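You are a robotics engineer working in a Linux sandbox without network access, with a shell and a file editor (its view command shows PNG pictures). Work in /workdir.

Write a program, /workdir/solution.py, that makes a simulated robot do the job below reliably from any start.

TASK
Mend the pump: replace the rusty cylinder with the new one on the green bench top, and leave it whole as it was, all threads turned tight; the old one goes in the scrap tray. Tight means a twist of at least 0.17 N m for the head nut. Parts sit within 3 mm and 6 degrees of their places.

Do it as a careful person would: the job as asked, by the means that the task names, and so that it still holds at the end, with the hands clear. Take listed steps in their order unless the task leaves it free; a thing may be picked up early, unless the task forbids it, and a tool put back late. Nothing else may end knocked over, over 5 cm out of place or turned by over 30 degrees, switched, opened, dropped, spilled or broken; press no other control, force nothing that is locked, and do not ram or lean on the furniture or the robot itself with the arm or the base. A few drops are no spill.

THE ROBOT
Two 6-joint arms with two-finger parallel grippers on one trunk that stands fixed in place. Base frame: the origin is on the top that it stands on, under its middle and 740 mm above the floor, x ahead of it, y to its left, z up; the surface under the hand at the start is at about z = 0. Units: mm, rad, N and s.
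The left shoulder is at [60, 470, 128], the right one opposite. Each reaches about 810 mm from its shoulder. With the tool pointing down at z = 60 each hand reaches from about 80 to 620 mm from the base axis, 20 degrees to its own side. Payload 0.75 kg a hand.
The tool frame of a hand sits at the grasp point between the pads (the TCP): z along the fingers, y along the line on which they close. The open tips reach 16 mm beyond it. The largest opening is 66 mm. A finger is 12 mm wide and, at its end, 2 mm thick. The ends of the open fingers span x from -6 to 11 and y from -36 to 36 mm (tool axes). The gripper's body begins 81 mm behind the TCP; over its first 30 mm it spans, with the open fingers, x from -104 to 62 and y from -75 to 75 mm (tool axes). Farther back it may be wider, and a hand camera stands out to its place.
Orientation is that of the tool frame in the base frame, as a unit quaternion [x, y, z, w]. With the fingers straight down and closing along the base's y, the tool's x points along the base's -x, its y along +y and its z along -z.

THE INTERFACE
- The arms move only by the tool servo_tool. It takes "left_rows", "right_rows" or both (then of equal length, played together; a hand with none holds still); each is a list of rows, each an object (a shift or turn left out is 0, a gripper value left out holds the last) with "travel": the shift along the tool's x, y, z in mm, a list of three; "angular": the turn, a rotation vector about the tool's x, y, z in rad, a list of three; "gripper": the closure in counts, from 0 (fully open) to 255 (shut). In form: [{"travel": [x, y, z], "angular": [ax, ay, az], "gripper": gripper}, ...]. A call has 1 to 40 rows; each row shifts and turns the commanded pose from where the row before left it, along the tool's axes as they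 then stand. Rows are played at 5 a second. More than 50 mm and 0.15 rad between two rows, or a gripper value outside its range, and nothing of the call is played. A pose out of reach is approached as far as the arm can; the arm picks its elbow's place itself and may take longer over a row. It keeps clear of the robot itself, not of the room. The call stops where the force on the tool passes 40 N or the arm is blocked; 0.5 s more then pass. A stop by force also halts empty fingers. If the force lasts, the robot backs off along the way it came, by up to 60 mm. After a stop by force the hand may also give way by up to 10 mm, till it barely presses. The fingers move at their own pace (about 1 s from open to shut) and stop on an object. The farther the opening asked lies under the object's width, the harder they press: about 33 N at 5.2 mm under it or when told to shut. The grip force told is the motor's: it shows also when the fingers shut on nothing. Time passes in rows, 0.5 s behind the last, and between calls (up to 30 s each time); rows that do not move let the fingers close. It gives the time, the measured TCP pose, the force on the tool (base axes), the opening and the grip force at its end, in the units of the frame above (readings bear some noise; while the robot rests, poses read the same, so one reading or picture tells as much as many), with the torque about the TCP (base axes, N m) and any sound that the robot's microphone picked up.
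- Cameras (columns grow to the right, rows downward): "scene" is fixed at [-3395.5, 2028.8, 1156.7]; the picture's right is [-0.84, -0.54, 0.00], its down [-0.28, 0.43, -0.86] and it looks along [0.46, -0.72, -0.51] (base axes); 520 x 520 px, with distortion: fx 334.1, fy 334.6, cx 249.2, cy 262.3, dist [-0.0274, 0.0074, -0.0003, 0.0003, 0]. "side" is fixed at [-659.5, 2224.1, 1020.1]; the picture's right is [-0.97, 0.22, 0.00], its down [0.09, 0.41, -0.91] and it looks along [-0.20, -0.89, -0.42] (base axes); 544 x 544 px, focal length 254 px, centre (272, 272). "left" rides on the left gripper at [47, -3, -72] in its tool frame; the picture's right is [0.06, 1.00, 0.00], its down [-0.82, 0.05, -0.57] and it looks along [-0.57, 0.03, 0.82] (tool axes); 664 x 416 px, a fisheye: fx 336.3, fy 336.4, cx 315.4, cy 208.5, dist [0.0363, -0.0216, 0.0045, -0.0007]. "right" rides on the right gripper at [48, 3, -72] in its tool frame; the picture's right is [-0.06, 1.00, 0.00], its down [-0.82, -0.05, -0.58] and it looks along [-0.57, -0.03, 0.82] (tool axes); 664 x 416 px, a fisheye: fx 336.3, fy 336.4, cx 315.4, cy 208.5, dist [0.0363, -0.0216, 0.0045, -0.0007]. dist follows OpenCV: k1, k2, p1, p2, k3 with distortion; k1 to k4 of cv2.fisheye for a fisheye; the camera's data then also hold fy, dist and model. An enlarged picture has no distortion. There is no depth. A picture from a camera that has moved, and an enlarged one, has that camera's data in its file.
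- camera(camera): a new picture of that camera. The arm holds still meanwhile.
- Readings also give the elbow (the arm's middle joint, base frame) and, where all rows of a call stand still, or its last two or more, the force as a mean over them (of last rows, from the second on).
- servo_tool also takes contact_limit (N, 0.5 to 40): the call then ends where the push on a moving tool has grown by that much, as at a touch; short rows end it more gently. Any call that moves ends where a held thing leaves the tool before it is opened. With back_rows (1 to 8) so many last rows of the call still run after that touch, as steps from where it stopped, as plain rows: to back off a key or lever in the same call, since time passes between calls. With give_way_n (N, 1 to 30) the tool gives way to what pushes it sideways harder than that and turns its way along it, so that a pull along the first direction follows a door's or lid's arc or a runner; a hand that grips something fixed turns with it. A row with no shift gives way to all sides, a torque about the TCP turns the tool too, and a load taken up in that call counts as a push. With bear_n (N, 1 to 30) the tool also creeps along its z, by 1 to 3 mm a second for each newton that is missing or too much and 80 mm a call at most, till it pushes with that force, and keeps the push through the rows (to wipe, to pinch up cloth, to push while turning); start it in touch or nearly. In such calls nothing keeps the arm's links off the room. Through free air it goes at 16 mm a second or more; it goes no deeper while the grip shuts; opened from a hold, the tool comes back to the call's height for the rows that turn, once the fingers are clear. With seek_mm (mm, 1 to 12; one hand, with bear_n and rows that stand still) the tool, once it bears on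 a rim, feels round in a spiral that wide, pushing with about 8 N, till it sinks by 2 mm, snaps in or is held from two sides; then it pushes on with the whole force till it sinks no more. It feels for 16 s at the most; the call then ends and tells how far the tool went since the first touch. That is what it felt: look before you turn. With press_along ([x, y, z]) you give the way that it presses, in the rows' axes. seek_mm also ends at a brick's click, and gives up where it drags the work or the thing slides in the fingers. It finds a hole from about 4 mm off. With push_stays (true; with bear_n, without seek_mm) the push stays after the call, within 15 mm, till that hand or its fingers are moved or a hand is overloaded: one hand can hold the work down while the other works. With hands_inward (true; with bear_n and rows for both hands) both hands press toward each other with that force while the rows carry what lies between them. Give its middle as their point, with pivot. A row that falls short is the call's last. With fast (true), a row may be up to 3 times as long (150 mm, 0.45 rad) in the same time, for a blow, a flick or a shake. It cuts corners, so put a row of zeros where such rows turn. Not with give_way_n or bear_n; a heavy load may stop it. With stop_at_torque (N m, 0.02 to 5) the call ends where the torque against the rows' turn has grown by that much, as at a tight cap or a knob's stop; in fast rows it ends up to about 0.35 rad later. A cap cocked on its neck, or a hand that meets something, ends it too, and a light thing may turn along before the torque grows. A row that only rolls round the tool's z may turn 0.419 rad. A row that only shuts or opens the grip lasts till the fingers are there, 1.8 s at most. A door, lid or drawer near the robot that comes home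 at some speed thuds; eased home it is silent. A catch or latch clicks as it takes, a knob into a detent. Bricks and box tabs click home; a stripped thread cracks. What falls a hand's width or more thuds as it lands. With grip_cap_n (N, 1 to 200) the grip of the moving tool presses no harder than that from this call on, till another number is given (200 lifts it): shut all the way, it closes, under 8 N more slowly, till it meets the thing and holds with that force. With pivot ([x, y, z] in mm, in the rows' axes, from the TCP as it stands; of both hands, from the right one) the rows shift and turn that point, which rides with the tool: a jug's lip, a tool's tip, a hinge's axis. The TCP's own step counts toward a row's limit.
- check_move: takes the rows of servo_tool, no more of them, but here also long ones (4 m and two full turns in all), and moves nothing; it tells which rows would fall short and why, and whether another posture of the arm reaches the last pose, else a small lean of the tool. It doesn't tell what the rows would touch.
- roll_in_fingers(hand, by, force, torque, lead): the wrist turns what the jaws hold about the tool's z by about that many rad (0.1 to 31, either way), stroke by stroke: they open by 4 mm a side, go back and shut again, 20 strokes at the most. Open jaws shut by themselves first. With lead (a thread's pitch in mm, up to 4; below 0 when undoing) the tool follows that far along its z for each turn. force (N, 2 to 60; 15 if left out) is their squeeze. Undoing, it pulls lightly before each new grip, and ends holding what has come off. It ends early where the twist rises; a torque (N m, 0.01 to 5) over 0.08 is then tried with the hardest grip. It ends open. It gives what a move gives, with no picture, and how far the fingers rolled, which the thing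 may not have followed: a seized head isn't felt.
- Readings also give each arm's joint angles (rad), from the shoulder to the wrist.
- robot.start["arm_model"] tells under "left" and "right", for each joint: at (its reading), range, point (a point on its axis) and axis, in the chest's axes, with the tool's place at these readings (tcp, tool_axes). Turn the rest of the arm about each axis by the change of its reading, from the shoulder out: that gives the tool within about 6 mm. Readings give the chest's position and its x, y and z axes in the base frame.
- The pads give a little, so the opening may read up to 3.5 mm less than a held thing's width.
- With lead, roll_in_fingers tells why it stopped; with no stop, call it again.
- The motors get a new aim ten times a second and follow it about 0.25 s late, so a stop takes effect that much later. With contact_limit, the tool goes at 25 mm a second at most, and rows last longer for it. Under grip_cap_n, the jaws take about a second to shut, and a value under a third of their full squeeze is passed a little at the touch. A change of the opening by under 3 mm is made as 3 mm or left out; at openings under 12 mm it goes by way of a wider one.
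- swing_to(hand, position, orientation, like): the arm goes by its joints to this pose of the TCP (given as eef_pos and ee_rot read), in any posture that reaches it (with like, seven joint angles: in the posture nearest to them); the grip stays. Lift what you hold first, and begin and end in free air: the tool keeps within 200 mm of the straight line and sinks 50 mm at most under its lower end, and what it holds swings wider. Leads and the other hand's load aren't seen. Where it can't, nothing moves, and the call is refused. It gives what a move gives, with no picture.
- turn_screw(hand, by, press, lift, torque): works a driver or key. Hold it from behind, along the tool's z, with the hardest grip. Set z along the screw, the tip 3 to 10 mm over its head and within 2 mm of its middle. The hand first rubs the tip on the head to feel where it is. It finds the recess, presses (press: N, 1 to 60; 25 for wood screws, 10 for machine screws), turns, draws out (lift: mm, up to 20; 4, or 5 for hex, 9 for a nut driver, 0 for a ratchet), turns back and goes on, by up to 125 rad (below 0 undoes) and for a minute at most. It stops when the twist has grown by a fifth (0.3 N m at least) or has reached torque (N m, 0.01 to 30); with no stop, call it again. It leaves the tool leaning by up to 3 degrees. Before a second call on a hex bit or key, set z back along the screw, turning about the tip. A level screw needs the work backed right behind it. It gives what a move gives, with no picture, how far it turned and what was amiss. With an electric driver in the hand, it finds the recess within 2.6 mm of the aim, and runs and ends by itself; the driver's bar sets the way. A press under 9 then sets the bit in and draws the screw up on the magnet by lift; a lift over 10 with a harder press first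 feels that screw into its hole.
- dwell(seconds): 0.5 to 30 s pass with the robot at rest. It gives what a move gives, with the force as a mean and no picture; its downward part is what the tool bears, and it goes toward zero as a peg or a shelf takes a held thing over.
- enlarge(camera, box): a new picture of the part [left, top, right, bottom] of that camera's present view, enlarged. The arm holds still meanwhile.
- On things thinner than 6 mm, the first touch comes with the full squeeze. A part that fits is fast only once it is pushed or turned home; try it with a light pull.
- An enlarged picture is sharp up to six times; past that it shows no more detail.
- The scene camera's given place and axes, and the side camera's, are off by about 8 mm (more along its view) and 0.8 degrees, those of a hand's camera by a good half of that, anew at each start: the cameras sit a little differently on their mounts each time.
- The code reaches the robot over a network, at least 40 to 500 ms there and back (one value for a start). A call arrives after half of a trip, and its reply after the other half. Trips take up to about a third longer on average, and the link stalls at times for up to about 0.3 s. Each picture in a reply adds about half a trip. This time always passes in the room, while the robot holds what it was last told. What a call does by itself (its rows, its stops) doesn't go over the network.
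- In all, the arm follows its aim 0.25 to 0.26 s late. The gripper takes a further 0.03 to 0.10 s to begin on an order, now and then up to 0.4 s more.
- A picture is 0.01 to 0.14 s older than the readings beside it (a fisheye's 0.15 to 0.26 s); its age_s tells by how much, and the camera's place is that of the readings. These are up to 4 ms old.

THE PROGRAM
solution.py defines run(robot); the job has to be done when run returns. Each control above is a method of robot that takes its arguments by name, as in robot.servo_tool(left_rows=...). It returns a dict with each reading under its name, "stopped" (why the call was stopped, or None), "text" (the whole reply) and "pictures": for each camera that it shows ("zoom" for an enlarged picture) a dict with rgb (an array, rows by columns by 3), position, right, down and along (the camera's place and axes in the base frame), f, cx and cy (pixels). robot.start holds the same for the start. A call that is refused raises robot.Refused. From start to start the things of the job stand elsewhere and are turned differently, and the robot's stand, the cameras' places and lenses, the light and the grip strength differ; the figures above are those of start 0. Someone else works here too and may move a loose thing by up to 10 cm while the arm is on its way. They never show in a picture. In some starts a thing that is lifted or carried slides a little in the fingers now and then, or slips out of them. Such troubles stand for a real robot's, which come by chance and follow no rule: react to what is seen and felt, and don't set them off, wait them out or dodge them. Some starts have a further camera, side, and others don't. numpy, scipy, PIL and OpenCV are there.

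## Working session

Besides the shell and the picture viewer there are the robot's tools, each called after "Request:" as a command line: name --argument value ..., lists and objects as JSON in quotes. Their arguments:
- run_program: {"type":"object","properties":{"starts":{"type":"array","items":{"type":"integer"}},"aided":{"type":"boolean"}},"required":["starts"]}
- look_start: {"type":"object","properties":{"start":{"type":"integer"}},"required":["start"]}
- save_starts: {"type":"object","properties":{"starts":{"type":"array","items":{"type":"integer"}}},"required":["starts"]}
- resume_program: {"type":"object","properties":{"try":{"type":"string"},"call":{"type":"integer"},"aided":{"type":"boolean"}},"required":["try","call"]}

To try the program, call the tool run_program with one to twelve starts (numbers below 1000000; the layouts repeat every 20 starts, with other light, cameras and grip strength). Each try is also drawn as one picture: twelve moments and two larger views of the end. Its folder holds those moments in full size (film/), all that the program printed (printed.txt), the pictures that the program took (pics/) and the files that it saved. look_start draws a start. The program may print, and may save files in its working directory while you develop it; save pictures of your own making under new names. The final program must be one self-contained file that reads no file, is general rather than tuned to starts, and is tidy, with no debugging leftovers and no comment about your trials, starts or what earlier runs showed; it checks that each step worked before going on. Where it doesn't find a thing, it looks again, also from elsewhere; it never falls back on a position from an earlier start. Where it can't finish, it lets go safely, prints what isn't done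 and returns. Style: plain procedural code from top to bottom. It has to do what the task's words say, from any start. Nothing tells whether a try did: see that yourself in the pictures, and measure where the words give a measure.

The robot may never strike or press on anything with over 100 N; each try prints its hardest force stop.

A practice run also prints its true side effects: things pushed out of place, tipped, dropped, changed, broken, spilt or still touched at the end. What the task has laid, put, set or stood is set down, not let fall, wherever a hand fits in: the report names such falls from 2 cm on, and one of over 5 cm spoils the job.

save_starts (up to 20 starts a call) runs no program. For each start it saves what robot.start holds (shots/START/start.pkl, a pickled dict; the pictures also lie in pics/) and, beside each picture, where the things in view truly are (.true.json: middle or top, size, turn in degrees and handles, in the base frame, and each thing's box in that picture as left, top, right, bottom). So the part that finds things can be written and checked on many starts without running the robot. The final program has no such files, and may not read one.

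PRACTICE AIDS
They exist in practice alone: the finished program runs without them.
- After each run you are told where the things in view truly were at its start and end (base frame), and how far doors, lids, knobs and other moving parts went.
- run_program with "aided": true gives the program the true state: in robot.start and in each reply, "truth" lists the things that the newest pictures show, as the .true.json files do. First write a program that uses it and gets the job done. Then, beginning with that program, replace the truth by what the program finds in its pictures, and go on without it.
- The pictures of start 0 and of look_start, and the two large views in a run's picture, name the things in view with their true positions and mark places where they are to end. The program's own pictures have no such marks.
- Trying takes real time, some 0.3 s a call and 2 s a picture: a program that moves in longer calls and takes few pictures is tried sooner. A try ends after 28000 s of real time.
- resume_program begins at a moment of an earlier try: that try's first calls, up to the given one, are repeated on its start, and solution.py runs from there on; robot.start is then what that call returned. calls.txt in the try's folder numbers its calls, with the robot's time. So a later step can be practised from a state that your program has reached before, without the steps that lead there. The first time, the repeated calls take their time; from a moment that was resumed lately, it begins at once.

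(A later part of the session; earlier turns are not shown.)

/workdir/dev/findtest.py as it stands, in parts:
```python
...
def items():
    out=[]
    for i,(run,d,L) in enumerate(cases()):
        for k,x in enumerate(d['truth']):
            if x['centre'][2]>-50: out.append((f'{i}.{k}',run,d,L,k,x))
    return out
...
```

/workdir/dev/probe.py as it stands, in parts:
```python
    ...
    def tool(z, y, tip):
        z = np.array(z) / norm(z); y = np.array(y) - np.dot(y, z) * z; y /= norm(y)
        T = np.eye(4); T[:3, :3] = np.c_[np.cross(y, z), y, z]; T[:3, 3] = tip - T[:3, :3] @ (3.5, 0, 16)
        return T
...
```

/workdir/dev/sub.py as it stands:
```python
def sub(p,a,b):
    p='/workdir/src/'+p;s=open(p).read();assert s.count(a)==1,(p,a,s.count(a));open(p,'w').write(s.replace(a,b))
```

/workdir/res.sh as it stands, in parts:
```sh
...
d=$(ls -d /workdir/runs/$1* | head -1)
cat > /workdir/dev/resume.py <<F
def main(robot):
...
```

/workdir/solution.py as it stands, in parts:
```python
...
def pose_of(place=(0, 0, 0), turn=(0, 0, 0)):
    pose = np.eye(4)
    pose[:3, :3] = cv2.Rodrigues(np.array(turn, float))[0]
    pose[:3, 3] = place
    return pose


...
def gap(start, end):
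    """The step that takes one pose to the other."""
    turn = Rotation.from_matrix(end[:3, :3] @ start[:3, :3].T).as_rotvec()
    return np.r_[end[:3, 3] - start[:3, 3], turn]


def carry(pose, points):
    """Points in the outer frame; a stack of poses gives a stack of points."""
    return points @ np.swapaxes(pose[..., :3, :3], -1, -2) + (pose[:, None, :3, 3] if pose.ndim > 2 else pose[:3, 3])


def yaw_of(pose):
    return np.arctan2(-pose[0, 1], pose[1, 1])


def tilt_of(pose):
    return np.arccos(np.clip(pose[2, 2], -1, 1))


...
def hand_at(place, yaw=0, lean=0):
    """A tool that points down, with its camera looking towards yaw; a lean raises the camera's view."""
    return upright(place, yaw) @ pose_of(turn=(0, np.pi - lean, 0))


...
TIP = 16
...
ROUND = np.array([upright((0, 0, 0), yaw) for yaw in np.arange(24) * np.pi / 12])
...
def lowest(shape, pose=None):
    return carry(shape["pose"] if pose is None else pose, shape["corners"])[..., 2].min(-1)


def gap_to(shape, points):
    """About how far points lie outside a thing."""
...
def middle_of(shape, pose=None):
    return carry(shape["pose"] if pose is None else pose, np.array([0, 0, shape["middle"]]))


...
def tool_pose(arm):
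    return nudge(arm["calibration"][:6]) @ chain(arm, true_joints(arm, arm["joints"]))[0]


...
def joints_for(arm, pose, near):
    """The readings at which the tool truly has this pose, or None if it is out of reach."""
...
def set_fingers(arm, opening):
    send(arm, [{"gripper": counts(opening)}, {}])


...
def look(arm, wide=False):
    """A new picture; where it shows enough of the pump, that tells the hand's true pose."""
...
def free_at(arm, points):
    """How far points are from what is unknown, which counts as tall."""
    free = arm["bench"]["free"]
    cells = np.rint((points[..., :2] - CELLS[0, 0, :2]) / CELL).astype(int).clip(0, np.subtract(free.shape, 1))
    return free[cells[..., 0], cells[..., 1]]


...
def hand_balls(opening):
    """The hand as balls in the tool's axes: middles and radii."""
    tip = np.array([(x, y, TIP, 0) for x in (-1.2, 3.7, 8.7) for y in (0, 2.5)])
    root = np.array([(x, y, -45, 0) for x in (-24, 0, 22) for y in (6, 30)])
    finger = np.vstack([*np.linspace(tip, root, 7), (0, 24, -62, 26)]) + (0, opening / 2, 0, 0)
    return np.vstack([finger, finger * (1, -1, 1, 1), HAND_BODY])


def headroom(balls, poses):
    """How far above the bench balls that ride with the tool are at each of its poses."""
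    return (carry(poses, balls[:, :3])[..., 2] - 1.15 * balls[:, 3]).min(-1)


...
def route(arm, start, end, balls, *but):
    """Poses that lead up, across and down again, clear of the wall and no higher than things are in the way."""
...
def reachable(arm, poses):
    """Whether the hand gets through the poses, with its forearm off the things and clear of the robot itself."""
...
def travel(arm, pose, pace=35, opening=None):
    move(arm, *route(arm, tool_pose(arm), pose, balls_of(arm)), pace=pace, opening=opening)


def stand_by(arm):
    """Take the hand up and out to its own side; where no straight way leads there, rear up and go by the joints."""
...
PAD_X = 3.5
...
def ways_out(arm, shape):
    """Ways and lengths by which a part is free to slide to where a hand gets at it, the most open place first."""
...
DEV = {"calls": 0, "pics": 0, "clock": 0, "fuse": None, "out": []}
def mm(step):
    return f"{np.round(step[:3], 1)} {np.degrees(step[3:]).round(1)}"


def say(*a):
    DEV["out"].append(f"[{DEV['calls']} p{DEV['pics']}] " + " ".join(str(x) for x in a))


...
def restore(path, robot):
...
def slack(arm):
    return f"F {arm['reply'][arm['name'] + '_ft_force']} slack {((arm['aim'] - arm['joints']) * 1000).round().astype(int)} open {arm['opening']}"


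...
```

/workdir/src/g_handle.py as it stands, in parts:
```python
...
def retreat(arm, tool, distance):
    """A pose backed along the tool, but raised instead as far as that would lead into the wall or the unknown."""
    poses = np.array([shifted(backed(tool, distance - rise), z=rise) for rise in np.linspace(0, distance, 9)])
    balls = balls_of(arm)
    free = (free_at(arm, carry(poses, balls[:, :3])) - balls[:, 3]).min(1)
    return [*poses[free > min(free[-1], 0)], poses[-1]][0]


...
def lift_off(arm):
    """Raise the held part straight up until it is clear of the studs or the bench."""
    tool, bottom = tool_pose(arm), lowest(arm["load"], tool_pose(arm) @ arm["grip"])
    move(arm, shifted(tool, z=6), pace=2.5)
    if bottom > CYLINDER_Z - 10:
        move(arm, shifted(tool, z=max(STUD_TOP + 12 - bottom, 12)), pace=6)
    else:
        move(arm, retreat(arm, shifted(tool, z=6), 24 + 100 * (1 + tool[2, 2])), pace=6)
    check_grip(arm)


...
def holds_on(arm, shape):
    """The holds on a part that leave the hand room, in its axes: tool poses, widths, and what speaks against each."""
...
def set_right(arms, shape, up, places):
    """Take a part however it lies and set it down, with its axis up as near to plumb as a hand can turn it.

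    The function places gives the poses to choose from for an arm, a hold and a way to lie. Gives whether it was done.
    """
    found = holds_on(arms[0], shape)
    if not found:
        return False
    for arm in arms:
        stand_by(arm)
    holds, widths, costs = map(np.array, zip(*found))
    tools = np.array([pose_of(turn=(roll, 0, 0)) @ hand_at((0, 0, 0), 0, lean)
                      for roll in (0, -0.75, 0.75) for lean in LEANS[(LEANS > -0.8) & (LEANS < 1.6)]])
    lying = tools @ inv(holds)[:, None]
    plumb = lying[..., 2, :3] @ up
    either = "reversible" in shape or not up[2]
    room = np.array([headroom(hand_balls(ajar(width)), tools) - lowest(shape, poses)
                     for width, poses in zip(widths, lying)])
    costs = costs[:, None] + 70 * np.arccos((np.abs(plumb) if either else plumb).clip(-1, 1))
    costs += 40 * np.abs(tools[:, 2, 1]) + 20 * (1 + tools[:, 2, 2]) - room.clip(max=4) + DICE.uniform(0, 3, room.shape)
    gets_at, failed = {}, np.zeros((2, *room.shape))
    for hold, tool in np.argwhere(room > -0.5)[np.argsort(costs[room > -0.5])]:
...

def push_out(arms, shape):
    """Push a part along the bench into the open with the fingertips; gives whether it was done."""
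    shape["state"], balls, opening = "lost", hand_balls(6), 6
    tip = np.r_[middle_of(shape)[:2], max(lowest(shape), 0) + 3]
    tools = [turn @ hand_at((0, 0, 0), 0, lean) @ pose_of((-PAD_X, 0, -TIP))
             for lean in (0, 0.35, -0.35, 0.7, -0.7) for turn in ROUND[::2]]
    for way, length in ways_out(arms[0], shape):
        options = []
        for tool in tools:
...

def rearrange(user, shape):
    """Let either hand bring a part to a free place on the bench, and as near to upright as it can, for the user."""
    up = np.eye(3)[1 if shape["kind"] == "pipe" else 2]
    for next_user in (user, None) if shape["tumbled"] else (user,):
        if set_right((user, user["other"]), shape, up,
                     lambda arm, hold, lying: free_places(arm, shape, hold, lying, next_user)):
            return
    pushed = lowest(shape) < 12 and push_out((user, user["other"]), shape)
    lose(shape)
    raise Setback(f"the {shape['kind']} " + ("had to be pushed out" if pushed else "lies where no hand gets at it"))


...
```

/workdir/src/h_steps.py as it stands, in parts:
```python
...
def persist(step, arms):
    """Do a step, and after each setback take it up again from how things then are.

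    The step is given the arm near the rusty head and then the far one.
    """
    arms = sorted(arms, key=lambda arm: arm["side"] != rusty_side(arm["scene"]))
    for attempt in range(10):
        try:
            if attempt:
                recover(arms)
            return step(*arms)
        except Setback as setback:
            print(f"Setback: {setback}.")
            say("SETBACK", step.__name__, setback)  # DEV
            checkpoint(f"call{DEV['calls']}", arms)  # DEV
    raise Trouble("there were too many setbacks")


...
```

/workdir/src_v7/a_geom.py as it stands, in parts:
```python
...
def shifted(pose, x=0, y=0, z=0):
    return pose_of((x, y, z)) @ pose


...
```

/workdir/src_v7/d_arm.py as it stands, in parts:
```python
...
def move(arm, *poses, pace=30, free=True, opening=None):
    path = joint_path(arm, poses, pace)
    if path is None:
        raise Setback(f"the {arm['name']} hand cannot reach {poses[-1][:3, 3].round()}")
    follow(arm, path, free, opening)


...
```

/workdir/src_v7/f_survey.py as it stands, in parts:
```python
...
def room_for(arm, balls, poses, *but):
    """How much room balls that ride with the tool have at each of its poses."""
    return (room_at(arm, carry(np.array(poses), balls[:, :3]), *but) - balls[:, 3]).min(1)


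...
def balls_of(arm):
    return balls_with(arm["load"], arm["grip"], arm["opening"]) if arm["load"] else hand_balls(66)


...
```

```bash
cd /workdir && grep -vE "locate" runs/075_start505/dev.txt | cut -c1-190 | head -90
```

```text
[12 p4]   guess plate 4 0.76 0.46 [114.  76.   4.] 0
[21 p7] closely plate 3 0.75 0.46 [114.  76.   4.] 0
[21 p7]    found left 
[23 p7] push plate left [0. 1. 0.] 52 [121.83  17.45  16.83] -20.05352282957881 29.999999999999996
[28 p8]   pushed [-2.6 -2.4  0.7] [-0.4  0.2 -0. ] F [2.1, -6.9, 1.3] slack [-6  1 -1 -8  3  1] open 4.8
[29 p8] SETBACK build_head the plate had to be pushed out
[29 p8] CHECKPOINT call29
[42 p12]   guess plate 4 0.81 0.50 [110. 130.   5.] 0
[51 p15] closely plate 3 0.82 0.50 [110. 130.   4.] 0
[51 p15]    found left 
[54 p15] set right plate left width 55.5 pick -23.0 set -23.0 tilt 0.0 to 0.0 [215. 415.   0.] fails 0.0
[56 p16]    spot left 0.91 58 plate [ 0.2 -0.5  0.6] [ 0.  -0.   0.1] at [110.1 129.9   0.6]
[58 p17]    spot left 0.97 62 plate [-0.2 -0.5 -0.2] [ 0.   0.  -0.2] at [109.9 129.3   0.3]
[63 p17] close in plate [ 0.5 -1.   1.6] [-0.4 -0.2 -0.1]
[64 p17] grab plate 55.4
[66 p17]   ! servo_tool stopped in row 9 (left hand): the held thing left the tool; the commanded pose is now the measured one []
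[66 p17] SETBACK build_head the plate slipped out of the fingers
[66 p17] CHECKPOINT call66
[81 p21]   guess plate 4 0.78 0.43 [100. 149.   5.] 0
[90 p24] closely plate 3 0.78 0.48 [100. 149.   4.] 0
[90 p24]    found left 
[92 p24] push plate left [ 0.5  -0.87  0.  ] 16.0 [ 67.69 209.52  19.23] -20.05352282957881 -150.00000000000003
[97 p25]   pushed [2.  0.  1.1] [-0.2 -0.3  0.2] F [-3.4, 4.6, -1.1] slack [ 4  4  1  2  2 -1] open 5.1
[98 p25] SETBACK build_head the plate had to be pushed out
[98 p25] CHECKPOINT call98
[113 p29]   guess plate 4 0.81 0.51 [110. 134.   5.] 1
[122 p32] closely plate 3 0.78 0.46 [109. 134.   4.] 0
[122 p32]    found left 
[125 p32] set right plate left width 55.5 pick -22.0 set -22.0 tilt 0.0 to 0.0 [215. 415.   0.] fails 0.0
[127 p33]    spot left 0.91 98 plate [ 0.1 -0.   0.1] [-0.1 -0.   0. ] at [109.6 134.    0.1]
[129 p34]    spot left 0.94 101 plate [ 0.1 -0.5 -0.3] [-0.1  0.  -0. ] at [109.7 133.6  -0.2]
[133 p34] close in plate [-0.  -0.5  1.5] [-0.4 -0.1 -0.4]
[134 p34] grab plate 55.2
[137 p35]    grip left 0.79 79 plate [-0.7 -0.5 -0.3] [ 0.3 -0.2  0.8] at [108.4 145.5  37.3] 0.2
[139 p36]    grip left 0.86 86 plate [-0.2  0.1  0.6] [-0.  -0.  -0.2] at [214.3 413.6  34.8] 1.4
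[141 p36]    press [ 0.5 -1.9  0.3] [-0.1 -0.6 -0.5] F [-2.7, -1.8, 3.1] slack [-4 10 -2 -7 -2 10] open 55.2
[145 p37]    spot left 0.92 99 plate [-0.4  0.4 -1. ] [0.2 0.2 0. ] at [215.4 413.2  -0.3]
[149 p38]    spot left 0.94 83 plate [0.8 0.4 0.6] [-0.1 -0.  -0.1] at [216.2 413.5   0.3]
[151 p39]    spot left 0.95 89 plate [ 0.4 -0.8  0.1] [-0. -0. -0.] at [216.5 412.7   0.5]
[156 p39] close in plate [ 1.7 -0.2  0.1] [-0.1 -0.1  0.1]
[157 p39] grab plate 55.4
[160 p40]    grip left 0.97 83 plate [1.  0.1 0.2] [ 0.1  0.1 -0.3] at [216.8 413.6  29.1] 0.0
[164 p41]    grip left 0.97 83 plate [ 0.  -0.  -0.1] [0.1 0.1 0.1] at [  0.3  95.4 210.8] 0.2
[166 p42]    grip left 0.97 83 plate [ 0. -0.  0.] [ 0.1 -0.   0. ] at [  0.1  96.7 197.5] 0.4
[169 p42]   above [0.7 0.8 0.5] [-0.1 -0.1  0.2]
[170 p42]    press [ 0.2  1.2 -0.5] [-0.1 -0.2  0.1] F [0.2, -0.2, -2.4] slack [-1  5 -4  3  1 -2] open 55.4
[171 p43]    grip left 0.95 82 plate [-0. -0.  0.] [0.1 0.  0. ] at [  0.4  96.2 188.4] 0.3
[172 p43]    press [0.3 1.1 1.9] [-0.3 -0.2  0.1] F [0.1, 0.0, -1.6] slack [ 0  8  0  3 -3 -1] open 55.4
[173 p43]    press [-0.5  1.2 -0.1] [-0.  -0.2  0. ] F [1.4, -2.0, -1.9] slack [-2  5 -3  3 -1 -3] open 55.4
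[174 p43]    press [-0.5  0.4  0.4] [-0.2 -0.1 -0.1] F [1.1, -5.6, 8.6] slack [-1  6  5  0 -7  0] open 55.4
[178 p44]    spot left 0.98 82 plate [ 0.2 -0.3  0. ] [-0.   0.1 -0.1] at [  0.2  94.7 150. ]
[181 p44] set right valve left width 17.5 pick -15.0 set -60.0 tilt 90.0 to 30.0 [143.  60.   1.] fails 0.0
[183 p45]    spot left 0.82 40 valve [ 0.1 -1.  -0.7] [ 1.5 -1.5 -0.3] at [190.   33.7   8.2]
[185 p46]    spot left 0.69 33 valve [ 0.2 -0.7  0.2] [ 1.1 -0.9 -0.8] at [190.2  33.    8.5]
[190 p46] close in valve [ 1.3 -0.4  2. ] [-0.4 -0.3  0.1]
[191 p46] grab valve 16.6
[194 p47]    grip left 0.83 29 valve [0.2 0.1 0.1] [-0.   0.9 -0. ] at [186.8  37.1  41.9] 94.1
[196 p48]    grip left 0.80 28 valve [ 0.2  0.2 -0.2] [-0.  -0.6  0.1] at [143.1  57.6  41.6] 29.8
[198 p48]    press [-1.3 -1.9  1.4] [-0.3  0.1  0. ] F [-3.5, -0.3, 2.7] slack [-5  7  0 -4 -2 -6] open 16.6
[202 p49]    spot left 0.39 16 valve [0. 0. 0.] [0. 0. 0.] at [141.   55.9   2.7]
[202 p49] SETBACK build_head the valve is not where it was
[202 p49] CHECKPOINT call202
[214 p52]    spot left 0.31 65 valve [0. 0. 0.] [0. 0. 0.] at [  0.2  94.7 150. ]
[226 p56]   guess valve 4 0.77 0.41 [-159.  220.   33.] 144
[236 p59] closely valve 3 0.49 0.26 [-159.  221.   30.] 30
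[236 p59]   guess valve 4 0.61 0.55 [141.  57.   8.] 2
[246 p62] closely valve 3 0.74 0.62 [141.  56.   7.] 1
[246 p62]    found left 
[250 p63]    spot left 1.00 24 valve [ 0.7  0.1 -0.7] [-0.  0.  0.] at [141.8  56.3  -4.7]
[252 p64]    spot left 1.00 24 valve [-0.5  0.3 -0.3] [-0.  0.  0.] at [141.3  56.6  -5.1]
[257 p64] close in valve [-0.2 -0.4 -0.9] [-0.  -0.1  0.1]
[258 p64] grab valve 16.6
[261 p65]    grip left 1.00 24 valve [ 0.1 -0.  -0.2] [-0.  -0.4 -0. ] at [141.6  55.4  23.7] 0.7
[264 p66]    grip left 1.00 24 valve [ 0.2  0.  -0.5] [-0.  -0.3  0. ] at [  0.4  96.5 174.3] 0.3
[266 p67]    grip left 1.00 24 valve [ 0.1 -0.  -0.1] [-0.   0.1 -0. ] at [  0.1  95.5 158.3] 0.1
[269 p67]   above [-0.4 -0.1 -0. ] [0.2 0.2 0.2]
[270 p67]    press [-0.3  0.5  1.2] [ 0.1  0.1 -0.2] F [0.7, -0.7, 1.6] slack [ 0  2  5 -1 -8  3] open 16.6
[271 p68]    grip left 1.00 24 valve [ 0.  -0.1 -0. ] [-0.   0.2 -0. ] at [  0.   95.6 150.7] 0.2
[272 p68]    press [-0.   1.1  0.1] [ 0.3  0.2 -0.2] F [0.4, -2.9, 9.1] slack [  2   2   8  -2 -15   5] open 16.6
[276 p69]    spot left 1.00 24 valve [ 0.1  0.6 -0.6] [0. 0. 0.] at [  0.1  95.6 149.4]
[279 p70]    spot left 0.96 163 gasket [0.4 0.6 0.4] [-0.   0.1 -0.1] at [-160.1  220.9    0.6]
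[281 p71]    spot left 0.92 162 gasket [-0.4  0.  -0.2] [ 0.2 -0.1 -0. ] at [-160.6  220.9    0.4]
[286 p71] close in gasket [0.9 0.7 0.8] [ 0.  -0.1  0.6]
[287 p71] grab gasket 57.7
[290 p72]    grip left 0.94 165 gasket [ 0.1  0.1 -0.1] [-0.2 -0.2 -0.1] at [-160.3  222.1   27.6] 0.6
[293 p73]    grip left 0.92 161 gasket [ 0.1 -0.   0. ] [0.1 0.  0. ] at [  1.2  93.7 214.3] 0.3
[295 p74]    grip left 0.92 161 gasket [ 0. -0. -0.] [-0. -0.  0.] at [ -0.6  94.7 200. ] 0.2
[298 p74]   above [-0.2 -0.5  1.2] [-0.3  0.   0.2]
[299 p74]    press [-0.5  0.5 -0.7] [ 0.   0.1 -0.2] F [-0.2, 2.1, -6.7] slack [ 0  1 -1 -1 -1  4] open 57.7
[300 p75]    grip left 0.93 162 gasket [0. 0. 0.] [-0.  0. -0.] at [ -0.5  95.6 188.3] 0.1
```

View /workdir/runs/075_start505/film.png

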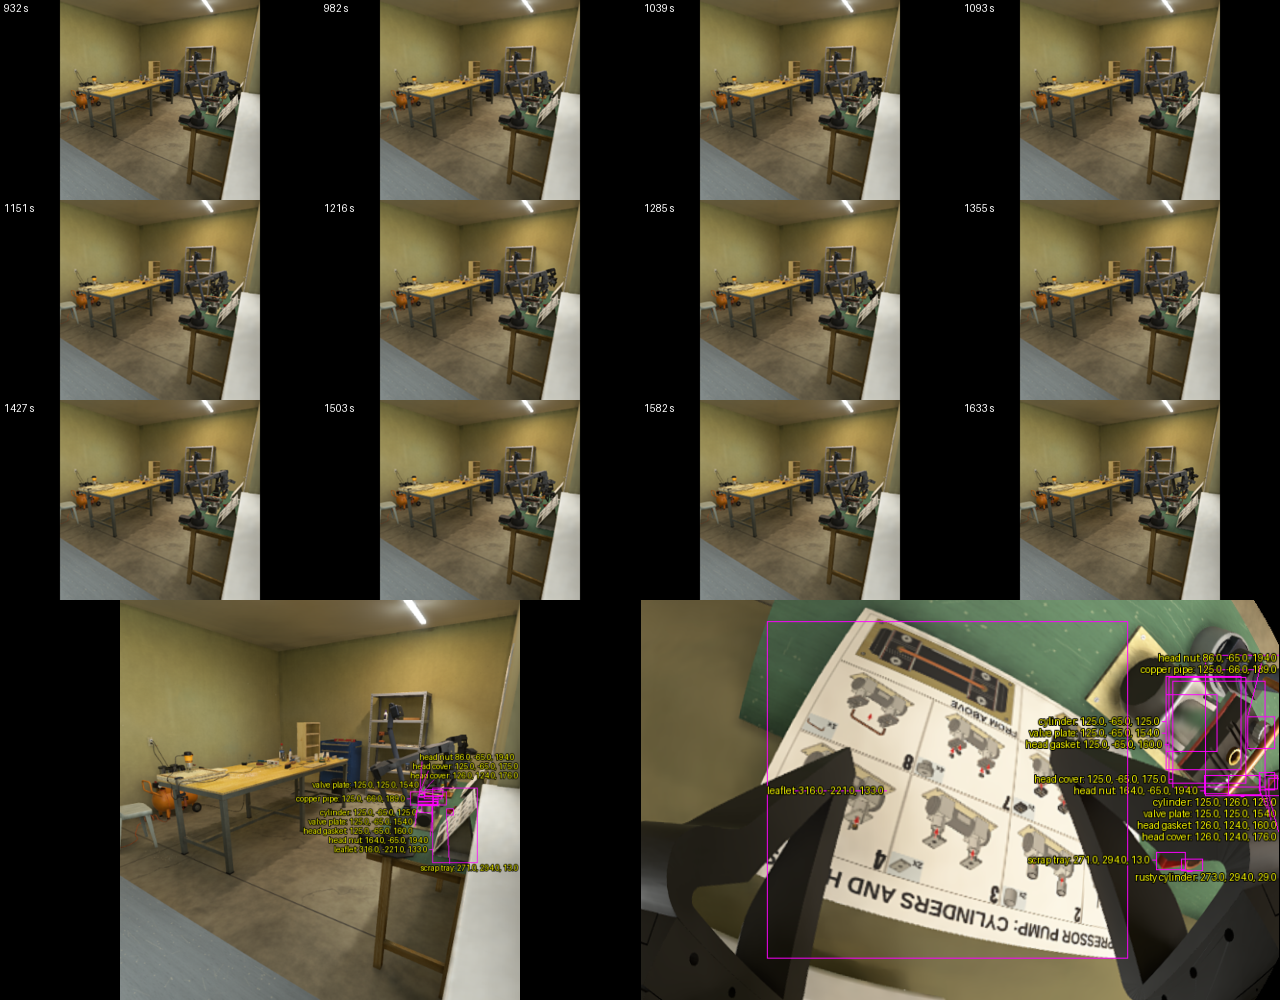

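```bash
cd /workdir && cat > /tmp/e6.py <<'E'
import sys; sys.path.insert(0,'/workdir/dev')
from sub import sub
sub('g_handle.py','''        move(arm, retreat(arm, shifted(tool, z=6), 24 + 100 * (1 + tool[2, 2])), pace=6)
''','''        rise = 26 if room_for(arm, balls_of(arm), [shifted(tool, z=26)])[0] > 3 else 6
        above = shifted(tool, z=rise)
        move(arm, above, retreat(arm, above, 30 - rise + 100 * (1 + tool[2, 2])), pace=6)
''')
E
python3 /tmp/e6.py; grep -n CHECKPOINT runs/073_start416/dev.txt | head -5; ./res.sh 073_start416 strip_head scrap_cylinder build_head
```

```text
7:[36 p16] CHECKPOINT take_stock
14:[58 p21] CHECKPOINT park_pipe
39:[153 p36] CHECKPOINT call153
51:[211 p53] CHECKPOINT call211
60:[264 p70] CHECKPOINT strip_head
```

Request:
resume_program --try "073_start416" --call 264

```text
start 416: the program ran to its end; ended at 1763 s after 452 calls; force stops 0; side effects: none; picture: runs/076_start416/film.png
truly, at the start (base frame, mm): cylinder middle [297.0, 107.0, 25.0], turned 119.0 degrees; valve plate middle [175.0, 25.0, 154.0], turned -90.0 degrees; head gasket middle [175.0, 25.0, 160.0], turned -90.0 degrees; head cover middle [175.0, 25.0, 176.0], turned -90.0 degrees; cylinder middle [175.0, -165.0, 125.0], turned -90.0 degrees; valve plate middle [175.0, -165.0, 154.0], turned -90.0 degrees; head gasket middle [175.0, -165.0, 160.0], turned -90.0 degrees; head cover middle [175.0, -165.0, 175.0], turned -90.0 degrees; copper pipe middle [175.0, -70.0, 203.0], turned -90.0 degrees; head nut middle [136.0, 25.0, 194.0], turned -90.0 degrees; head nut middle [214.0, 25.0, 194.0], turned -90.0 degrees; head nut middle [136.0, -165.0, 194.0], turned -90.0 degrees; head nut middle [214.0, -165.0, 194.0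], turned -90.0 degrees; rusty cylinder middle [175.0, 25.0, 125.0], turned -90.0 degrees; pump scrap top [179.0, 213.0, 4.0], turned -82.0 degrees; leaflet middle [381.0, -348.0, 133.0], turned -93.0 degrees
truly, at the end (base frame, mm): cylinder middle [175.0, 25.0, 125.0], turned 135.0 degrees; valve plate middle [175.0, 25.0, 154.0], turned -90.0 degrees; head gasket middle [174.0, 25.0, 160.0], turned -90.0 degrees; head cover middle [174.0, 26.0, 176.0], turned 90.0 degrees; cylinder middle [175.0, -165.0, 125.0], turned -90.0 degrees; valve plate middle [175.0, -165.0, 154.0], turned -90.0 degrees; head gasket middle [175.0, -165.0, 160.0], turned -90.0 degrees; head cover middle [175.0, -165.0, 175.0], turned -90.0 degrees; copper pipe middle [174.0, -166.0, 189.0], turned -180.0 degrees; head nut middle [83.0, 183.0, 10.0], turned -147.0 degrees; head nut middle [136.0, -165.0, 194.0], turned -90.0 degrees; head nut middle [214.0, -165.0, 194.0], turned -90.0 degrees; rusty cylinder middle [180.0, 213.0, 29.0], turned -90.0 degrees; pump scrap top [178.0, 214.0, 4.0], turned -82.0 degrees; leaflet middle [381.0, -348.0, 133.0], turned -93.0 degrees; scrap tray middle [178.0, 214.0, 13.0], turned -82.0 degrees
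Setback: the gasket is not where it was.
Setback: the cover is not where it was.
Setback: the valve is not where it was.
Setback: the cylinder slipped out of the fingers.
Setback: the gasket does not sit right.
done
```

```bash
cd /workdir && grep -vE "locate|above|press|guess" runs/076_start416/dev.txt | cut -c1-170 | head -100
```

```text
[2 p0] set right gasket left width 57.9 pick -30.0 set -22.0 tilt 52.0 to 0.0 [140. 370.   1.] fails 0.0
[4 p1]    spot left 0.15 22 gasket [0. 0. 0.] [0. 0. 0.] at [ 57.1 173.5  40.4]
[4 p1] SETBACK scrap_cylinder the gasket is not where it was
[4 p1] CHECKPOINT call4
[26 p8] closely gasket 3 0.77 0.36 [ 37. 184.  42.] 53
[26 p8]    found left 
[29 p8] set right plate left width 55.5 pick -7.0 set -8.0 tilt 11.0 to 0.0 [155. 370.   0.] fails 0.0
[31 p9]    spot left 0.91 94 plate [-0.1 -0.2 -0.7] [-0.1 -0.9 -0.1] at [ 21.2 233.1  29.2]
[33 p10]    spot left 0.97 96 plate [ 0.2 -0.4  0.6] [0.  0.5 0.1] at [ 21.4 232.6  29.8]
[38 p10] close in plate [-0.5 -0.2  0.7] [-0.3 -0.1  0.1]
[39 p10] grab plate 55.4
[42 p11]    grip left 0.92 86 plate [-0.1 -0.2  0.4] [ 0.1 -0.3 -0.3] at [ 21.9 231.4  60.7] 10.7
[44 p12]    grip left 0.94 88 plate [-0.1  0.   0.2] [-0.2  0.2 -0.1] at [152.6 368.7  37.5] 1.1
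[51 p13]    spot left 0.97 64 plate [ 0.5  0.7 -0.2] [ 0.  -0.   0.1] at [157.7 369.2  -0.2]
[54 p13] set right cover left width 55.5 pick -31.0 set -75.0 tilt 165.0 to 60.0 [159. 499.  41.] fails 0.0
[56 p14]    spot left 0.90 149 cover [0.  0.6 0. ] [ 0.5 -0.4  0.5] at [ -3.7 292.7  43. ]
[58 p15]    spot left 0.76 106 cover [-0.2  0.4  0.2] [-0.1  0.2 -0. ] at [ -3.9 293.2  43.2]
[63 p15] close in cover [-1.2 -1.  -0.7] [-0.   0.3  0.2]
[64 p15] grab cover 55.8
[67 p16]    grip left 0.79 110 cover [ 0.2 -0.1  0.2] [-0.5  0.4  0.1] at [-12.2 298.4  83.3] 165.4
[70 p17]    grip left 0.68 95 cover [ 3.  -0.1  1.2] [-0.3 -1.9 -0.2] at [159.3 495.3  72.2] 59.6
[76 p18]    spot left 0.09 15 cover [0. 0. 0.] [0. 0. 0.] at [158.8 498.7  41.5]
[76 p18] SETBACK scrap_cylinder the cover is not where it was
[76 p18] CHECKPOINT call76
[100 p25] closely cover 3 0.87 0.57 [146. 491.  11.] 0
[100 p25]    found left 
[103 p25] set right valve left width 13 pick -2.0 set -43.0 tilt 92.0 to 47.0 [200. 287.   4.] fails 0.0
[105 p26]    spot left 0.81 61 valve [-1.8  0.1  0.4] [ 0.3  0.1 -1.6] at [ 41.5 245.8  13.5]
[107 p27]    spot left 0.89 63 valve [-1.  -0.7 -0.1] [ 0.4  0.2 -1.6] at [ 40.4 245.   13.3]
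[109 p27] close in valve [ 0.6  1.6 -2.3] [ 0.2 -0.1  0.4]
[110 p27] grab valve 12.9
[113 p28]    grip left 0.78 29 valve [ 0.1 -0.3  0.6] [ 0.2 -0.  -0.1] at [ 41.5 246.6  42.5] 90.5
[115 p29]    grip left 0.87 34 valve [-0.3  0.1  0.6] [ 0.1 -0.  -0.1] at [197.9 284.1  39.3] 47.4
[122 p30]    spot left 0.41 32 valve [0. 0. 0.] [0. 0. 0.] at [197.6 287.2   2.4]
[122 p30] SETBACK scrap_cylinder the valve is not where it was
[122 p30] CHECKPOINT call122
[132 p33]    spot left 0.22 47 valve [0. 0. 0.] [0. 0. 0.] at [157.7 369.2  -0.2]
[153 p40] closely valve 3 0.74 0.62 [199. 287.   7.] 1
[153 p40]    found left 
[162 p42] close in cylinder [-0.9  0.2 -1.2] [ 0.2  0.2 -0.1]
[163 p42] grab cylinder 54.7
[166 p43]    grip left 0.89 96 cylinder [-0.2 -0.1 -0.3] [0.1 0.1 0. ] at [  0.3  94.5 206.2] 0.2
[168 p44]    spot left 0.85 108 tray [0.6 0.7 0.4] [-0.   0.1  0.1] at [  4.7 284.1   0.4]
[169 p45]    grip left 0.89 96 cylinder [ 0. -0.  0.] [ 0.  0. -0.] at [  4.3 283.9  95.3] 0.4
[175 p46]    spot left 0.92 99 cylinder [ 0.2 -0.2  0.2] [ 0. -0.  0.] at [  5.4 282.7   4.3]
[175 p46] CHECKPOINT scrap_cylinder
[176 p46]   option left 0 16 0
[177 p46]   option left 0.2 15 -135
[178 p46]   option left 0.35 32 -165
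[179 p46]   option left 0.5 19 -120
[180 p46]   option left 0.6 28 -150
[181 p46]   option right 0.2 3 75
[182 p46]   option right 0.35 1 60
[183 p46]   option right 0.5 7 120
[184 p46]   option right 0.6 20 135
[186 p47]    spot left 0.89 96 cylinder [ 3.   1.8 -0.2] [0. 0. 0.] at [125.4 178.5   0. ]
[188 p48]    spot left 0.93 100 cylinder [ 0.6 -0.2  0.4] [0. 0. 0.] at [126.  178.4   0.4]
[193 p48] close in cylinder [ 0.6  0.7 -0.3] [ 0.2  0.1 -0.1]
[194 p48] grab cylinder 54.4
[197 p49]    grip left 0.94 101 cylinder [ 0.1  0.1 -0. ] [-0.1  0.1  0. ] at [125.3 179.7  22.7] 1.1
[198 p49]   ! servo_tool stopped in row 8 (left hand): the held thing left the tool; the commanded pose is now the measured one []
[198 p49] SETBACK fit_cylinder the cylinder slipped out of the fingers
[198 p49] CHECKPOINT call198
[222 p56] closely cylinder 3 0.67 0.33 [125. 134.  25.] 0
[222 p56]    found left 
[224 p56]   option left 0 16 -15
[225 p56]   option left 0.2 9 -30
[226 p56]   option left 0.35 35 165
[227 p56]   option left 0.5 18 -135
[228 p56]   option left 0.6 31 -150
[229 p56]   option right 0.2 5 30
[230 p56]   option right 0.35 18 135
[231 p56]   option right 0.5 18 135
[232 p56]   option right 0.6 23 135
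[234 p57]    spot left 0.90 97 cylinder [0.6 0.2 0.6] [ 0. -0.  0.] at [125.5 134.5   0.8]
[236 p58]    spot left 0.95 103 cylinder [ 0.4  0.3 -0.3] [0.1 0.  0. ] at [125.9 134.8   0.6]
[239 p58] close in cylinder [ 0.3  0.8 -0.6] [ 0.  -0.1 -0.1]
[240 p58] grab cylinder 54.1
[243 p59]    grip left 0.86 93 cylinder [ 0.4  0.1 -0.4] [-0.   0.2  0. ] at [125.3 136.1  24.9] 1.0
[245 p60]    grip left 0.82 89 cylinder [ 0. -0. -0.] [ 0.1 -0.  -0. ] at [ -0.5 171.1 215.3] 1.0
[247 p61]    grip left 0.87 94 cylinder [-0. -0.  0.] [ 0. -0. -0.] at [ -1.4 170.9 172.6] 0.2
[250 p62]    grip left 0.87 94 cylinder [ 0.1  0.  -0. ] [-0.   0.1  0. ] at [ -1.3  92.9 155. ] 0.3
[252 p63]    grip left 0.91 98 cylinder [-0.  0.  0.] [-0.  0.  0.] at [  0.6  96.8 135.8] 0.5
[257 p64]    grip left 0.88 95 cylinder [-0.1 -0.   0.1] [ 0. -0.  0.] at [ -1.   95.3 126.3] 0.1
[262 p65]    spot left 0.88 95 cylinder [-0.3 -0.4  0.3] [ 0. -0.  0.] at [ -0.3  94.6 100.3]
[263 p65] CHECKPOINT fit_cylinder
[266 p66]    spot left 0.91 94 plate [-1.7 -0.   0.3] [ 0.   0.  -0.1] at [156.  369.2   0.2]
[268 p67]    spot left 0.98 97 plate [ 1.1  0.3 -0.1] [ 0.  -0.1  0. ] at [157.1 369.5   0. ]
[271 p67] close in plate [-0.3 -0.6 -1.1] [-0.   0.1 -0.1]
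[272 p67] grab plate 55.4
[275 p68]    grip left 0.90 86 plate [0.7 0.2 0.6] [-0.1  0.   0.1] at [156.  369.2  29.3] 0.2
[278 p69]    grip left 0.89 86 plate [-0.   0.  -0.2] [-0.1  0.1 -0. ] at [  1.3  95.1 214.9] 0.0
[280 p70]    grip left 0.88 85 plate [-0.  0.  0.] [-0. -0. -0.] at [  0.7  95.2 190.5] 0.8
[285 p71]    grip left 0.90 87 plate [-0. -0.  0.] [-0.   0.1 -0. ] at [  1.1  94.7 186.1] 0.3
[292 p72]    spot left 0.93 82 plate [0.2 0.3 0.5] [ 0.  -0.  -0.1] at [  0.2  95.3 150.5]
[295 p73]    spot left 1.00 24 valve [ 0.1 -0.3 -0.6] [-0.  0.  0.] at [198.8 286.5  -4.6]
[297 p74]    spot left 1.00 24 valve [ 0.3  0.  -0.5] [-0.  0.  0.] at [199.1 286.5  -5.2]
[302 p74] close in valve [-0.4 -0.3 -0. ] [ 0.1  0.1 -0.1]
[303 p74] grab valve 16.7
[306 p75]    grip left 1.00 24 valve [-0.1  0.   0.1] [ 0.  -0.1  0. ] at [199.8 285.7  24.2] 0.2
```

```bash
cd /workdir && sed -i 's/for attempt in range(10):/for attempt in range(15):/' src/h_steps.py && grep -n "range(15)" src/h_steps.py && ./res.sh 039_start104 call523 fit_nuts fit_nuts && cat > /tmp/t.py <<'E'
exec(open('/workdir/solution.py').read())
arms=restore(f'/workdir/runs/039_start104/ck_call523.pkl',None)
print(arms[0].keys(), arms[0]['bench'].keys())
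print({k:(v['state'],v.get('reached'),v.get('screwed'),v['tumbled']) for k,v in arms[0]['scene'].items()})
E
python3 /tmp/t.py
```

```text
400:    for attempt in range(15):
dict_keys(['robot', 'name', 'side', 'tool', 'axes', 'points', 'zero', 'range', 'mount', 'calibration', 'sightings', 'local', 'load', 'friction', 'aim doubt', 'stops', 'scene', 'bench', 'joints', 'opening', 'reply', 'aim', 'other', 'green', 'grip', 'held at']) dict_keys(['bare', 'free', 'wall', 'places', 'edge'])
{'body': ('fixed', None, None, False), 'pipe': ('loose', None, None, False), ('cylinder', -1): ('fixed', None, None, False), ('plate', -1): ('fixed', None, None, False), ('valve', -1): ('riding', None, None, False), ('gasket', -1): ('fixed', None, None, False), ('cover', -1): ('riding', None, None, False), ('nut', -1, -1): ('fixed', None, True, False), ('nut', -1, 1): ('fixed', None, True, False), ('cylinder', 1): ('loose', None, None, False), ('plate', 1): ('loose', None, None, False), ('valve', 1): ('riding', None, None, False), ('gasket', 1): ('fixed', None, None, np.False_), ('cover', 1): ('fixed', None, None, False), ('nut', 1, -1): ('lost', 0, np.False_, np.True_), ('nut', 1, 1): ('loose', None, False, False), 'tray': ('loose', None, None, np.False_), 'new': ('loose', None, None, np.False_)}
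```

Request:
resume_program --try "039_start104" --call 523 --aided true

```text
start 104: the program ran to its end; ended at 1621 s after 331 calls; force stops 0; side effects: none; picture: runs/077_start104/film.png
truly, at the start (base frame, mm): cylinder middle [164.0, -298.0, 25.0], turned 40.0 degrees; valve plate middle [125.0, 75.0, 154.0], turned -90.0 degrees; head gasket middle [125.0, 75.0, 160.0], turned -90.0 degrees; head cover middle [125.0, 75.0, 176.0], turned -90.0 degrees; valve plate middle [125.0, -115.0, 154.0], turned -90.0 degrees; head gasket middle [125.0, -115.0, 160.0], turned -90.0 degrees; head cover middle [125.0, -115.0, 175.0], turned -90.0 degrees; copper pipe middle [125.0, -20.0, 203.0], turned -90.0 degrees; head nut middle [164.0, 75.0, 194.0], turned -90.0 degrees; head nut middle [86.0, -115.0, 194.0], turned -90.0 degrees; head nut middle [164.0, -115.0, 194.0], turned -90.0 degrees; rusty cylinder middle [125.0, 75.0, 125.0], turned -90.0 degrees; pump scrap top [111.0, 282.0, 4.0], turned -121.0 degrees; leaflet middle [322.0, -326.0, 133.0], turned -91.0 degrees; chip shield middle [150.0, 690.0, 29.0], turned 0.0 degrees; scrap tray middle [111.0, 282.0, 13.0], turned -121.0 degrees
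truly, at the end (base frame, mm): cylinder middle [125.0, 76.0, 125.0], turned 89.0 degrees; valve plate middle [125.0, 75.0, 154.0], turned -90.0 degrees; head gasket middle [125.0, 76.0, 160.0], turned -90.0 degrees; head cover middle [125.0, 76.0, 176.0], turned -90.0 degrees; cylinder middle [125.0, -115.0, 125.0], turned -90.0 degrees; valve plate middle [125.0, -115.0, 154.0], turned -90.0 degrees; head gasket middle [125.0, -115.0, 160.0], turned -90.0 degrees; head cover middle [125.0, -115.0, 175.0], turned -90.0 degrees; copper pipe middle [126.0, -114.0, 189.0], turned -180.0 degrees; head nut middle [45.0, -44.0, 11.0], turned 97.0 degrees; head nut middle [281.0, 80.0, 10.0], turned 109.0 degrees; head nut middle [86.0, -115.0, 194.0], turned -90.0 degrees; head nut middle [164.0, -115.0, 194.0], turned -90.0 degrees; rusty cylinder middle [112.0, 283.0, 29.0], turned -90.0 degrees; pump scrap top [111.0, 282.0, 4.0], turned -121.0 degrees; leaflet middle [322.0, -326.0, 133.0], turned -91.0 degrees
Setback: the nut lies where no hand gets at it.
Setback: the nut lies where no hand gets at it.
Setback: the nut lies where no hand gets at it.
Setback: the nut lies where no hand gets at it.
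Setback: the nut lies where no hand gets at it.
Setback: the nut lies where no hand gets at it.
Setback: the nut lies where no hand gets at it.
Setback: the nut lies where no hand gets at it.
Setback: the nut lies where no hand gets at it.
Setback: the nut lies where no hand gets at it.
Setback: the nut lies where no hand gets at it.
Setback: the nut lies where no hand gets at it.
Setback: the nut lies where no hand gets at it.
Setback: the nut lies where no hand gets at it.
Setback: the nut lies where no hand gets at it.
EXC Trouble('there were too many setbacks')
```

```bash
cd /workdir && grep -vE "locate" runs/077_start104/dev.txt | cut -c1-170 | head -14; python3 dev/view.py 077_start104 x.png 2 1 raw 1 5 6 7
```

```text
[13 p4]   guess nut 4 0.68 0.48 [-82. -21.  12.] 68
[22 p7] closely nut 3 0.73 0.59 [-82. -21.  13.] 65
[22 p7]    truth head nut [-80 -24  11] 97/65; head nut [156 100  10] 109/0
[22 p7]    found right 
[23 p7] SETBACK fit_nuts the nut lies where no hand gets at it
[23 p7] CHECKPOINT call23
[35 p11]   guess nut 4 0.61 0.44 [-81. -22.  13.] 73
[44 p14] closely nut 3 0.71 0.50 [-82. -21.  12.] 67
[44 p14]    truth head nut [-80 -24  11] 97/65; head nut [156 100  10] 109/0
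[44 p14]    found right 
[45 p14] SETBACK fit_nuts the nut lies where no hand gets at it
[45 p14] CHECKPOINT call45
[57 p18]   guess nut 4 0.60 0.41 [-82. -21.  12.] 68
[66 p21] closely nut 3 0.75 0.58 [-83. -21.  12.] 65
```

View /workdir/v/x.png

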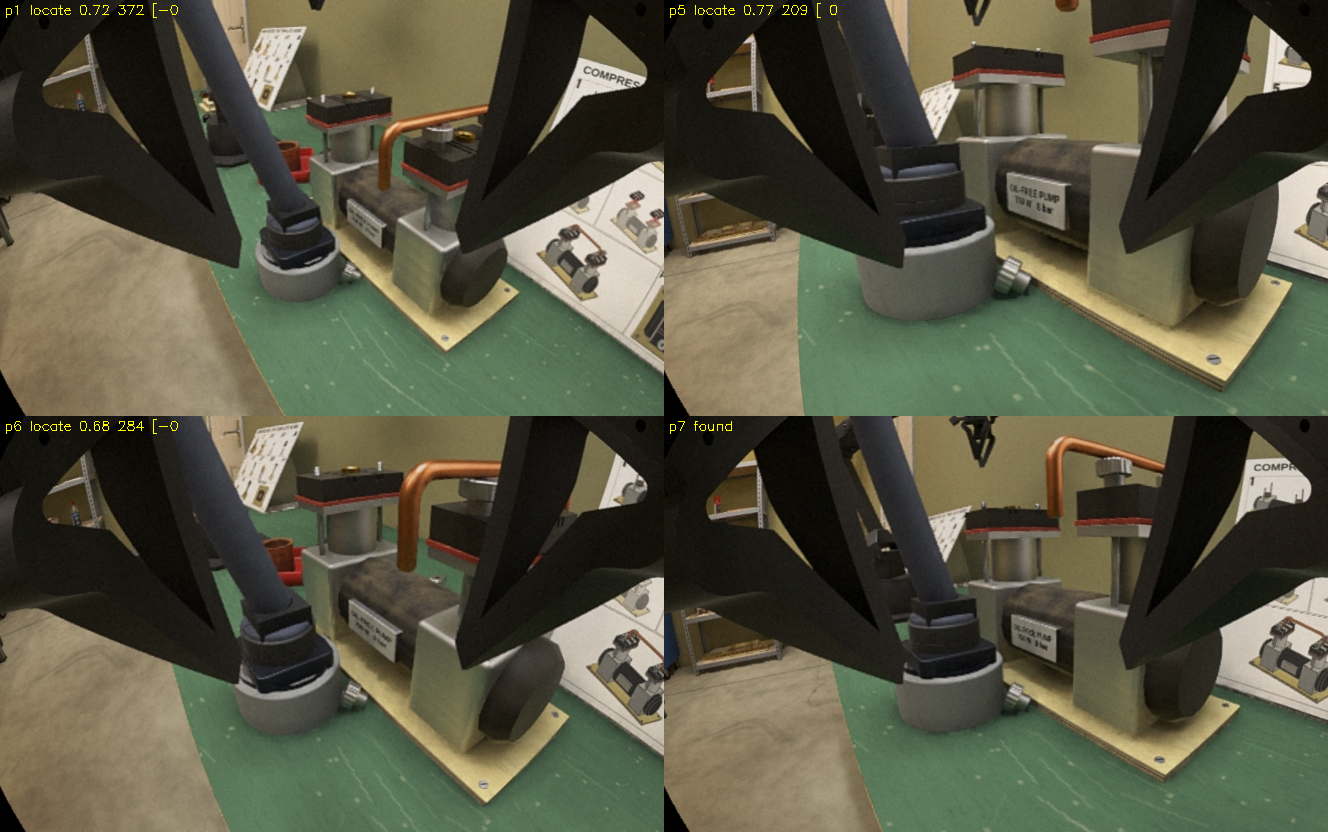

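```bash
cd /workdir && cat > /tmp/t.py <<'E'
import time
exec(open('/workdir/solution.py').read())
arms=restore(f'/workdir/runs/077_start104/ck_call23.pkl',None)
sc=arms[0]['scene']; shape=sc['nut',1,-1]; arm=arms[0]
print(shape['pose'].round(2), [(w.round(1),l) for w,l in ways_out(arm,shape)])
f=arm['bench']['free']
for x in range(-130,-55,5): print(x, [int(free_at(arm,np.array([x,y,0.]))) for y in range(-80,40,10)])
balls=hand_balls(6)
tip = np.r_[middle_of(shape)[:2], max(lowest(shape), 0) + 3]
for h in (0,10):
  for way,length in ways_out(arm,shape):
    res=[]
    for lean in (0,.35,-.35,.7,-.7,1.0,-1.0):
      for k,turn in enumerate(ROUND):
        tool=turn @ hand_at((0, 0, 0), 0, lean) @ pose_of((-PAD_X, 0, -TIP))
        poses = np.array([shifted(tool, *tip+(0,0,h) + way * step) for step in range(-150, 0, 2)])
        touch = poses[(gap_to(shape, carry(poses, balls[:, :3])).min(1) < 0.5).argmax()]
        stroke = np.linspace(shifted(touch, *-7 * way), shifted(touch, *way * length), 8)
        room = room_for(arms[0], balls, [*stroke, *shifted(stroke[[0, -1]], z=25), *shifted(stroke[[0, -1]], z=50)])
        res.append((room.min().round(),lean,k*15))
    print(h,way.round(1),length,sorted(res)[-3:])
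E
python3 /tmp/t.py
```

```text
[[  0.29   0.71  -0.64 -72.7 ]
 [ -0.29   0.71   0.64 -30.5 ]
 [  0.91   0.     0.42   6.36]
 [  0.     0.     0.     1.  ]] [(array([-0.5, -0.9,  0. ]), np.int64(80)), (array([-0., -1.,  0.]), np.int64(80))]
-130 [60, 50, 40, 30, 20, 10, 0, 0, 0, 0, 0, 0]
-125 [60, 50, 40, 30, 20, 10, 0, 0, 0, 0, 0, 0]
-120 [60, 50, 40, 30, 20, 10, 0, 0, 0, 0, 0, 0]
-115 [60, 50, 40, 30, 20, 10, 0, 0, 0, 0, 0, 0]
-110 [60, 50, 40, 30, 20, 10, 0, 0, 0, 0, 0, 0]
-105 [60, 50, 40, 30, 20, 10, 0, 0, 0, 0, 0, 0]
-100 [60, 50, 40, 30, 20, 10, 0, 0, 0, 0, 5, 5]
-95 [60, 50, 40, 30, 20, 10, 5, 5, 5, 5, 7, 10]
-90 [61, 51, 41, 31, 21, 14, 10, 10, 10, 10, 10, 15]
-85 [62, 52, 42, 32, 24, 17, 15, 15, 15, 15, 15, 20]
-80 [63, 53, 43, 35, 28, 21, 20, 20, 20, 20, 20, 24]
-75 [64, 54, 46, 38, 31, 26, 25, 25, 25, 25, 25, 28]
-70 [65, 57, 49, 42, 35, 31, 30, 30, 30, 30, 30, 32]
-65 [68, 60, 52, 45, 39, 36, 35, 35, 35, 35, 35, 37]
-60 [71, 63, 55, 49, 43, 41, 40, 40, 40, 40, 40, 42]
0 [-0.5 -0.9  0. ] 80 [(np.float64(-34.0), 0, 165), (np.float64(-31.0), 0, 315), (np.float64(-31.0), 0.7, 60)]
0 [-0. -1.  0.] 80 [(np.float64(-26.0), -1.0, 225), (np.float64(-26.0), -1.0, 255), (np.float64(-26.0), -0.7, 255)]
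10 [-0.5 -0.9  0. ] 80 [(np.float64(-26.0), -0.7, 240), (np.float64(-26.0), 0.7, 60), (np.float64(-26.0), 1.0, 60)]
10 [-0. -1.  0.] 80 [(np.float64(-26.0), 1.0, 30), (np.float64(-26.0), 1.0, 45), (np.float64(-22.0), 1.0, 75)]
```

```bash
cd /workdir && cat > /tmp/e7.py <<'E'
import sys,re; sys.path.insert(0,'/workdir/dev')
p='/workdir/src/g_handle.py'; s=open(p).read()
a=s.index('def push_out('); b=s.index('def rearrange(')
s=s[:a]+'''def push_strokes(arm, shape, way, length):
    """First and last poses of strokes in which the fingertips push a part that far, the best first."""
    tip, balls, options = np.r_[middle_of(shape)[:2], max(lowest(shape), 0) + 3], hand_balls(6), []
    for lean in (0, 0.35, -0.35, 0.7, -0.7):
        for tool in ROUND[::2] @ hand_at((0, 0, 0), 0, lean) @ pose_of((-PAD_X, 0, -TIP)):
            poses = np.array([shifted(tool, *tip + way * step) for step in range(-150, 0, 2)])
            touch = (gap_to(shape, carry(poses, balls[:, :3])).min(1) < 0.5).argmax()
            stroke = np.linspace(shifted(poses[touch], *-7 * way), shifted(poses[touch], *length * way), 8)
            room = room_for(arm, balls, [*stroke, *shifted(stroke[::7], z=25), *shifted(stroke[::7], z=50)]).min()
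            if touch and room > 2 and headroom(balls, stroke[0]) > 0:
                options.append((min(room, 15) - 20 * (1 + tool[2, 2]), stroke[::7]))
    return [stroke for _, stroke in sorted(options, key=lambda option: -option[0])]


def push_out(arms, shape):
    """Push a part along the bench into the open; gives whether it was done."""
    shape["state"] = "lost"
    for way, length in ways_out(arms[0], shape):
        for start, end in push_strokes(arms[0], shape, way, length)[:12]:
            above = shifted(start, z=50)
            for arm in arms:
                if joints_for(arm, start, arm["zero"]) is not None and reachable(
                        arm, [*route(arm, tool_pose(arm), above, hand_balls(66)), start, end]):
                    say("push", shape["kind"], arm["name"], way, length, start[:3, 3], np.degrees(tilt_of(start)) - 180, np.degrees(yaw_of(start)))  # DEV
                    travel(arm, above, 35, 66)
                    look(arm)
                    set_fingers(arm, 6)
                    move(arm, shifted(start, z=6), pace=8)
                    move(arm, start, end, pace=4, free=False)
                    say("  pushed", mm(gap(end, tool_pose(arm))), slack(arm))  # DEV
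                    move(arm, shifted(end, *-5 * way), shifted(end, *(0, 0, 50) - 5 * way), pace=8)
                    shape["pose"] = shifted(shape["pose"], *length * way)
                    return True
    return False


'''+s[b:]
open(p,'w').write(s)
from sub import sub
sub('g_handle.py','''    found = holds_on(arms[0], shape)
    if not found:
        return False
    for arm in arms:
        stand_by(arm)
''','''    for arm in arms:
        stand_by(arm)
    found = holds_on(arms[0], shape)
    if not found:
        return False
''')
E
python3 /tmp/e7.py; ./build.sh dev/full.py; cat > /tmp/t.py <<'E'
import time
exec(open('/workdir/solution.py').read())
arms=restore(f'/workdir/runs/073_start505/ck_call367.pkl',None)
sc=arms[0]['scene']; s=sc['plate',1]
for w,l in ways_out(arms[0],s):
    t=time.time(); st=push_strokes(arms[0],s,w,l); print(time.time()-t,len(st),st[0][:,:3,3])
E
python3 /tmp/t.py
```

```text
0.1956171989440918 4 [[121.63  17.43  16.83]
 [121.63  76.43  16.83]]
```

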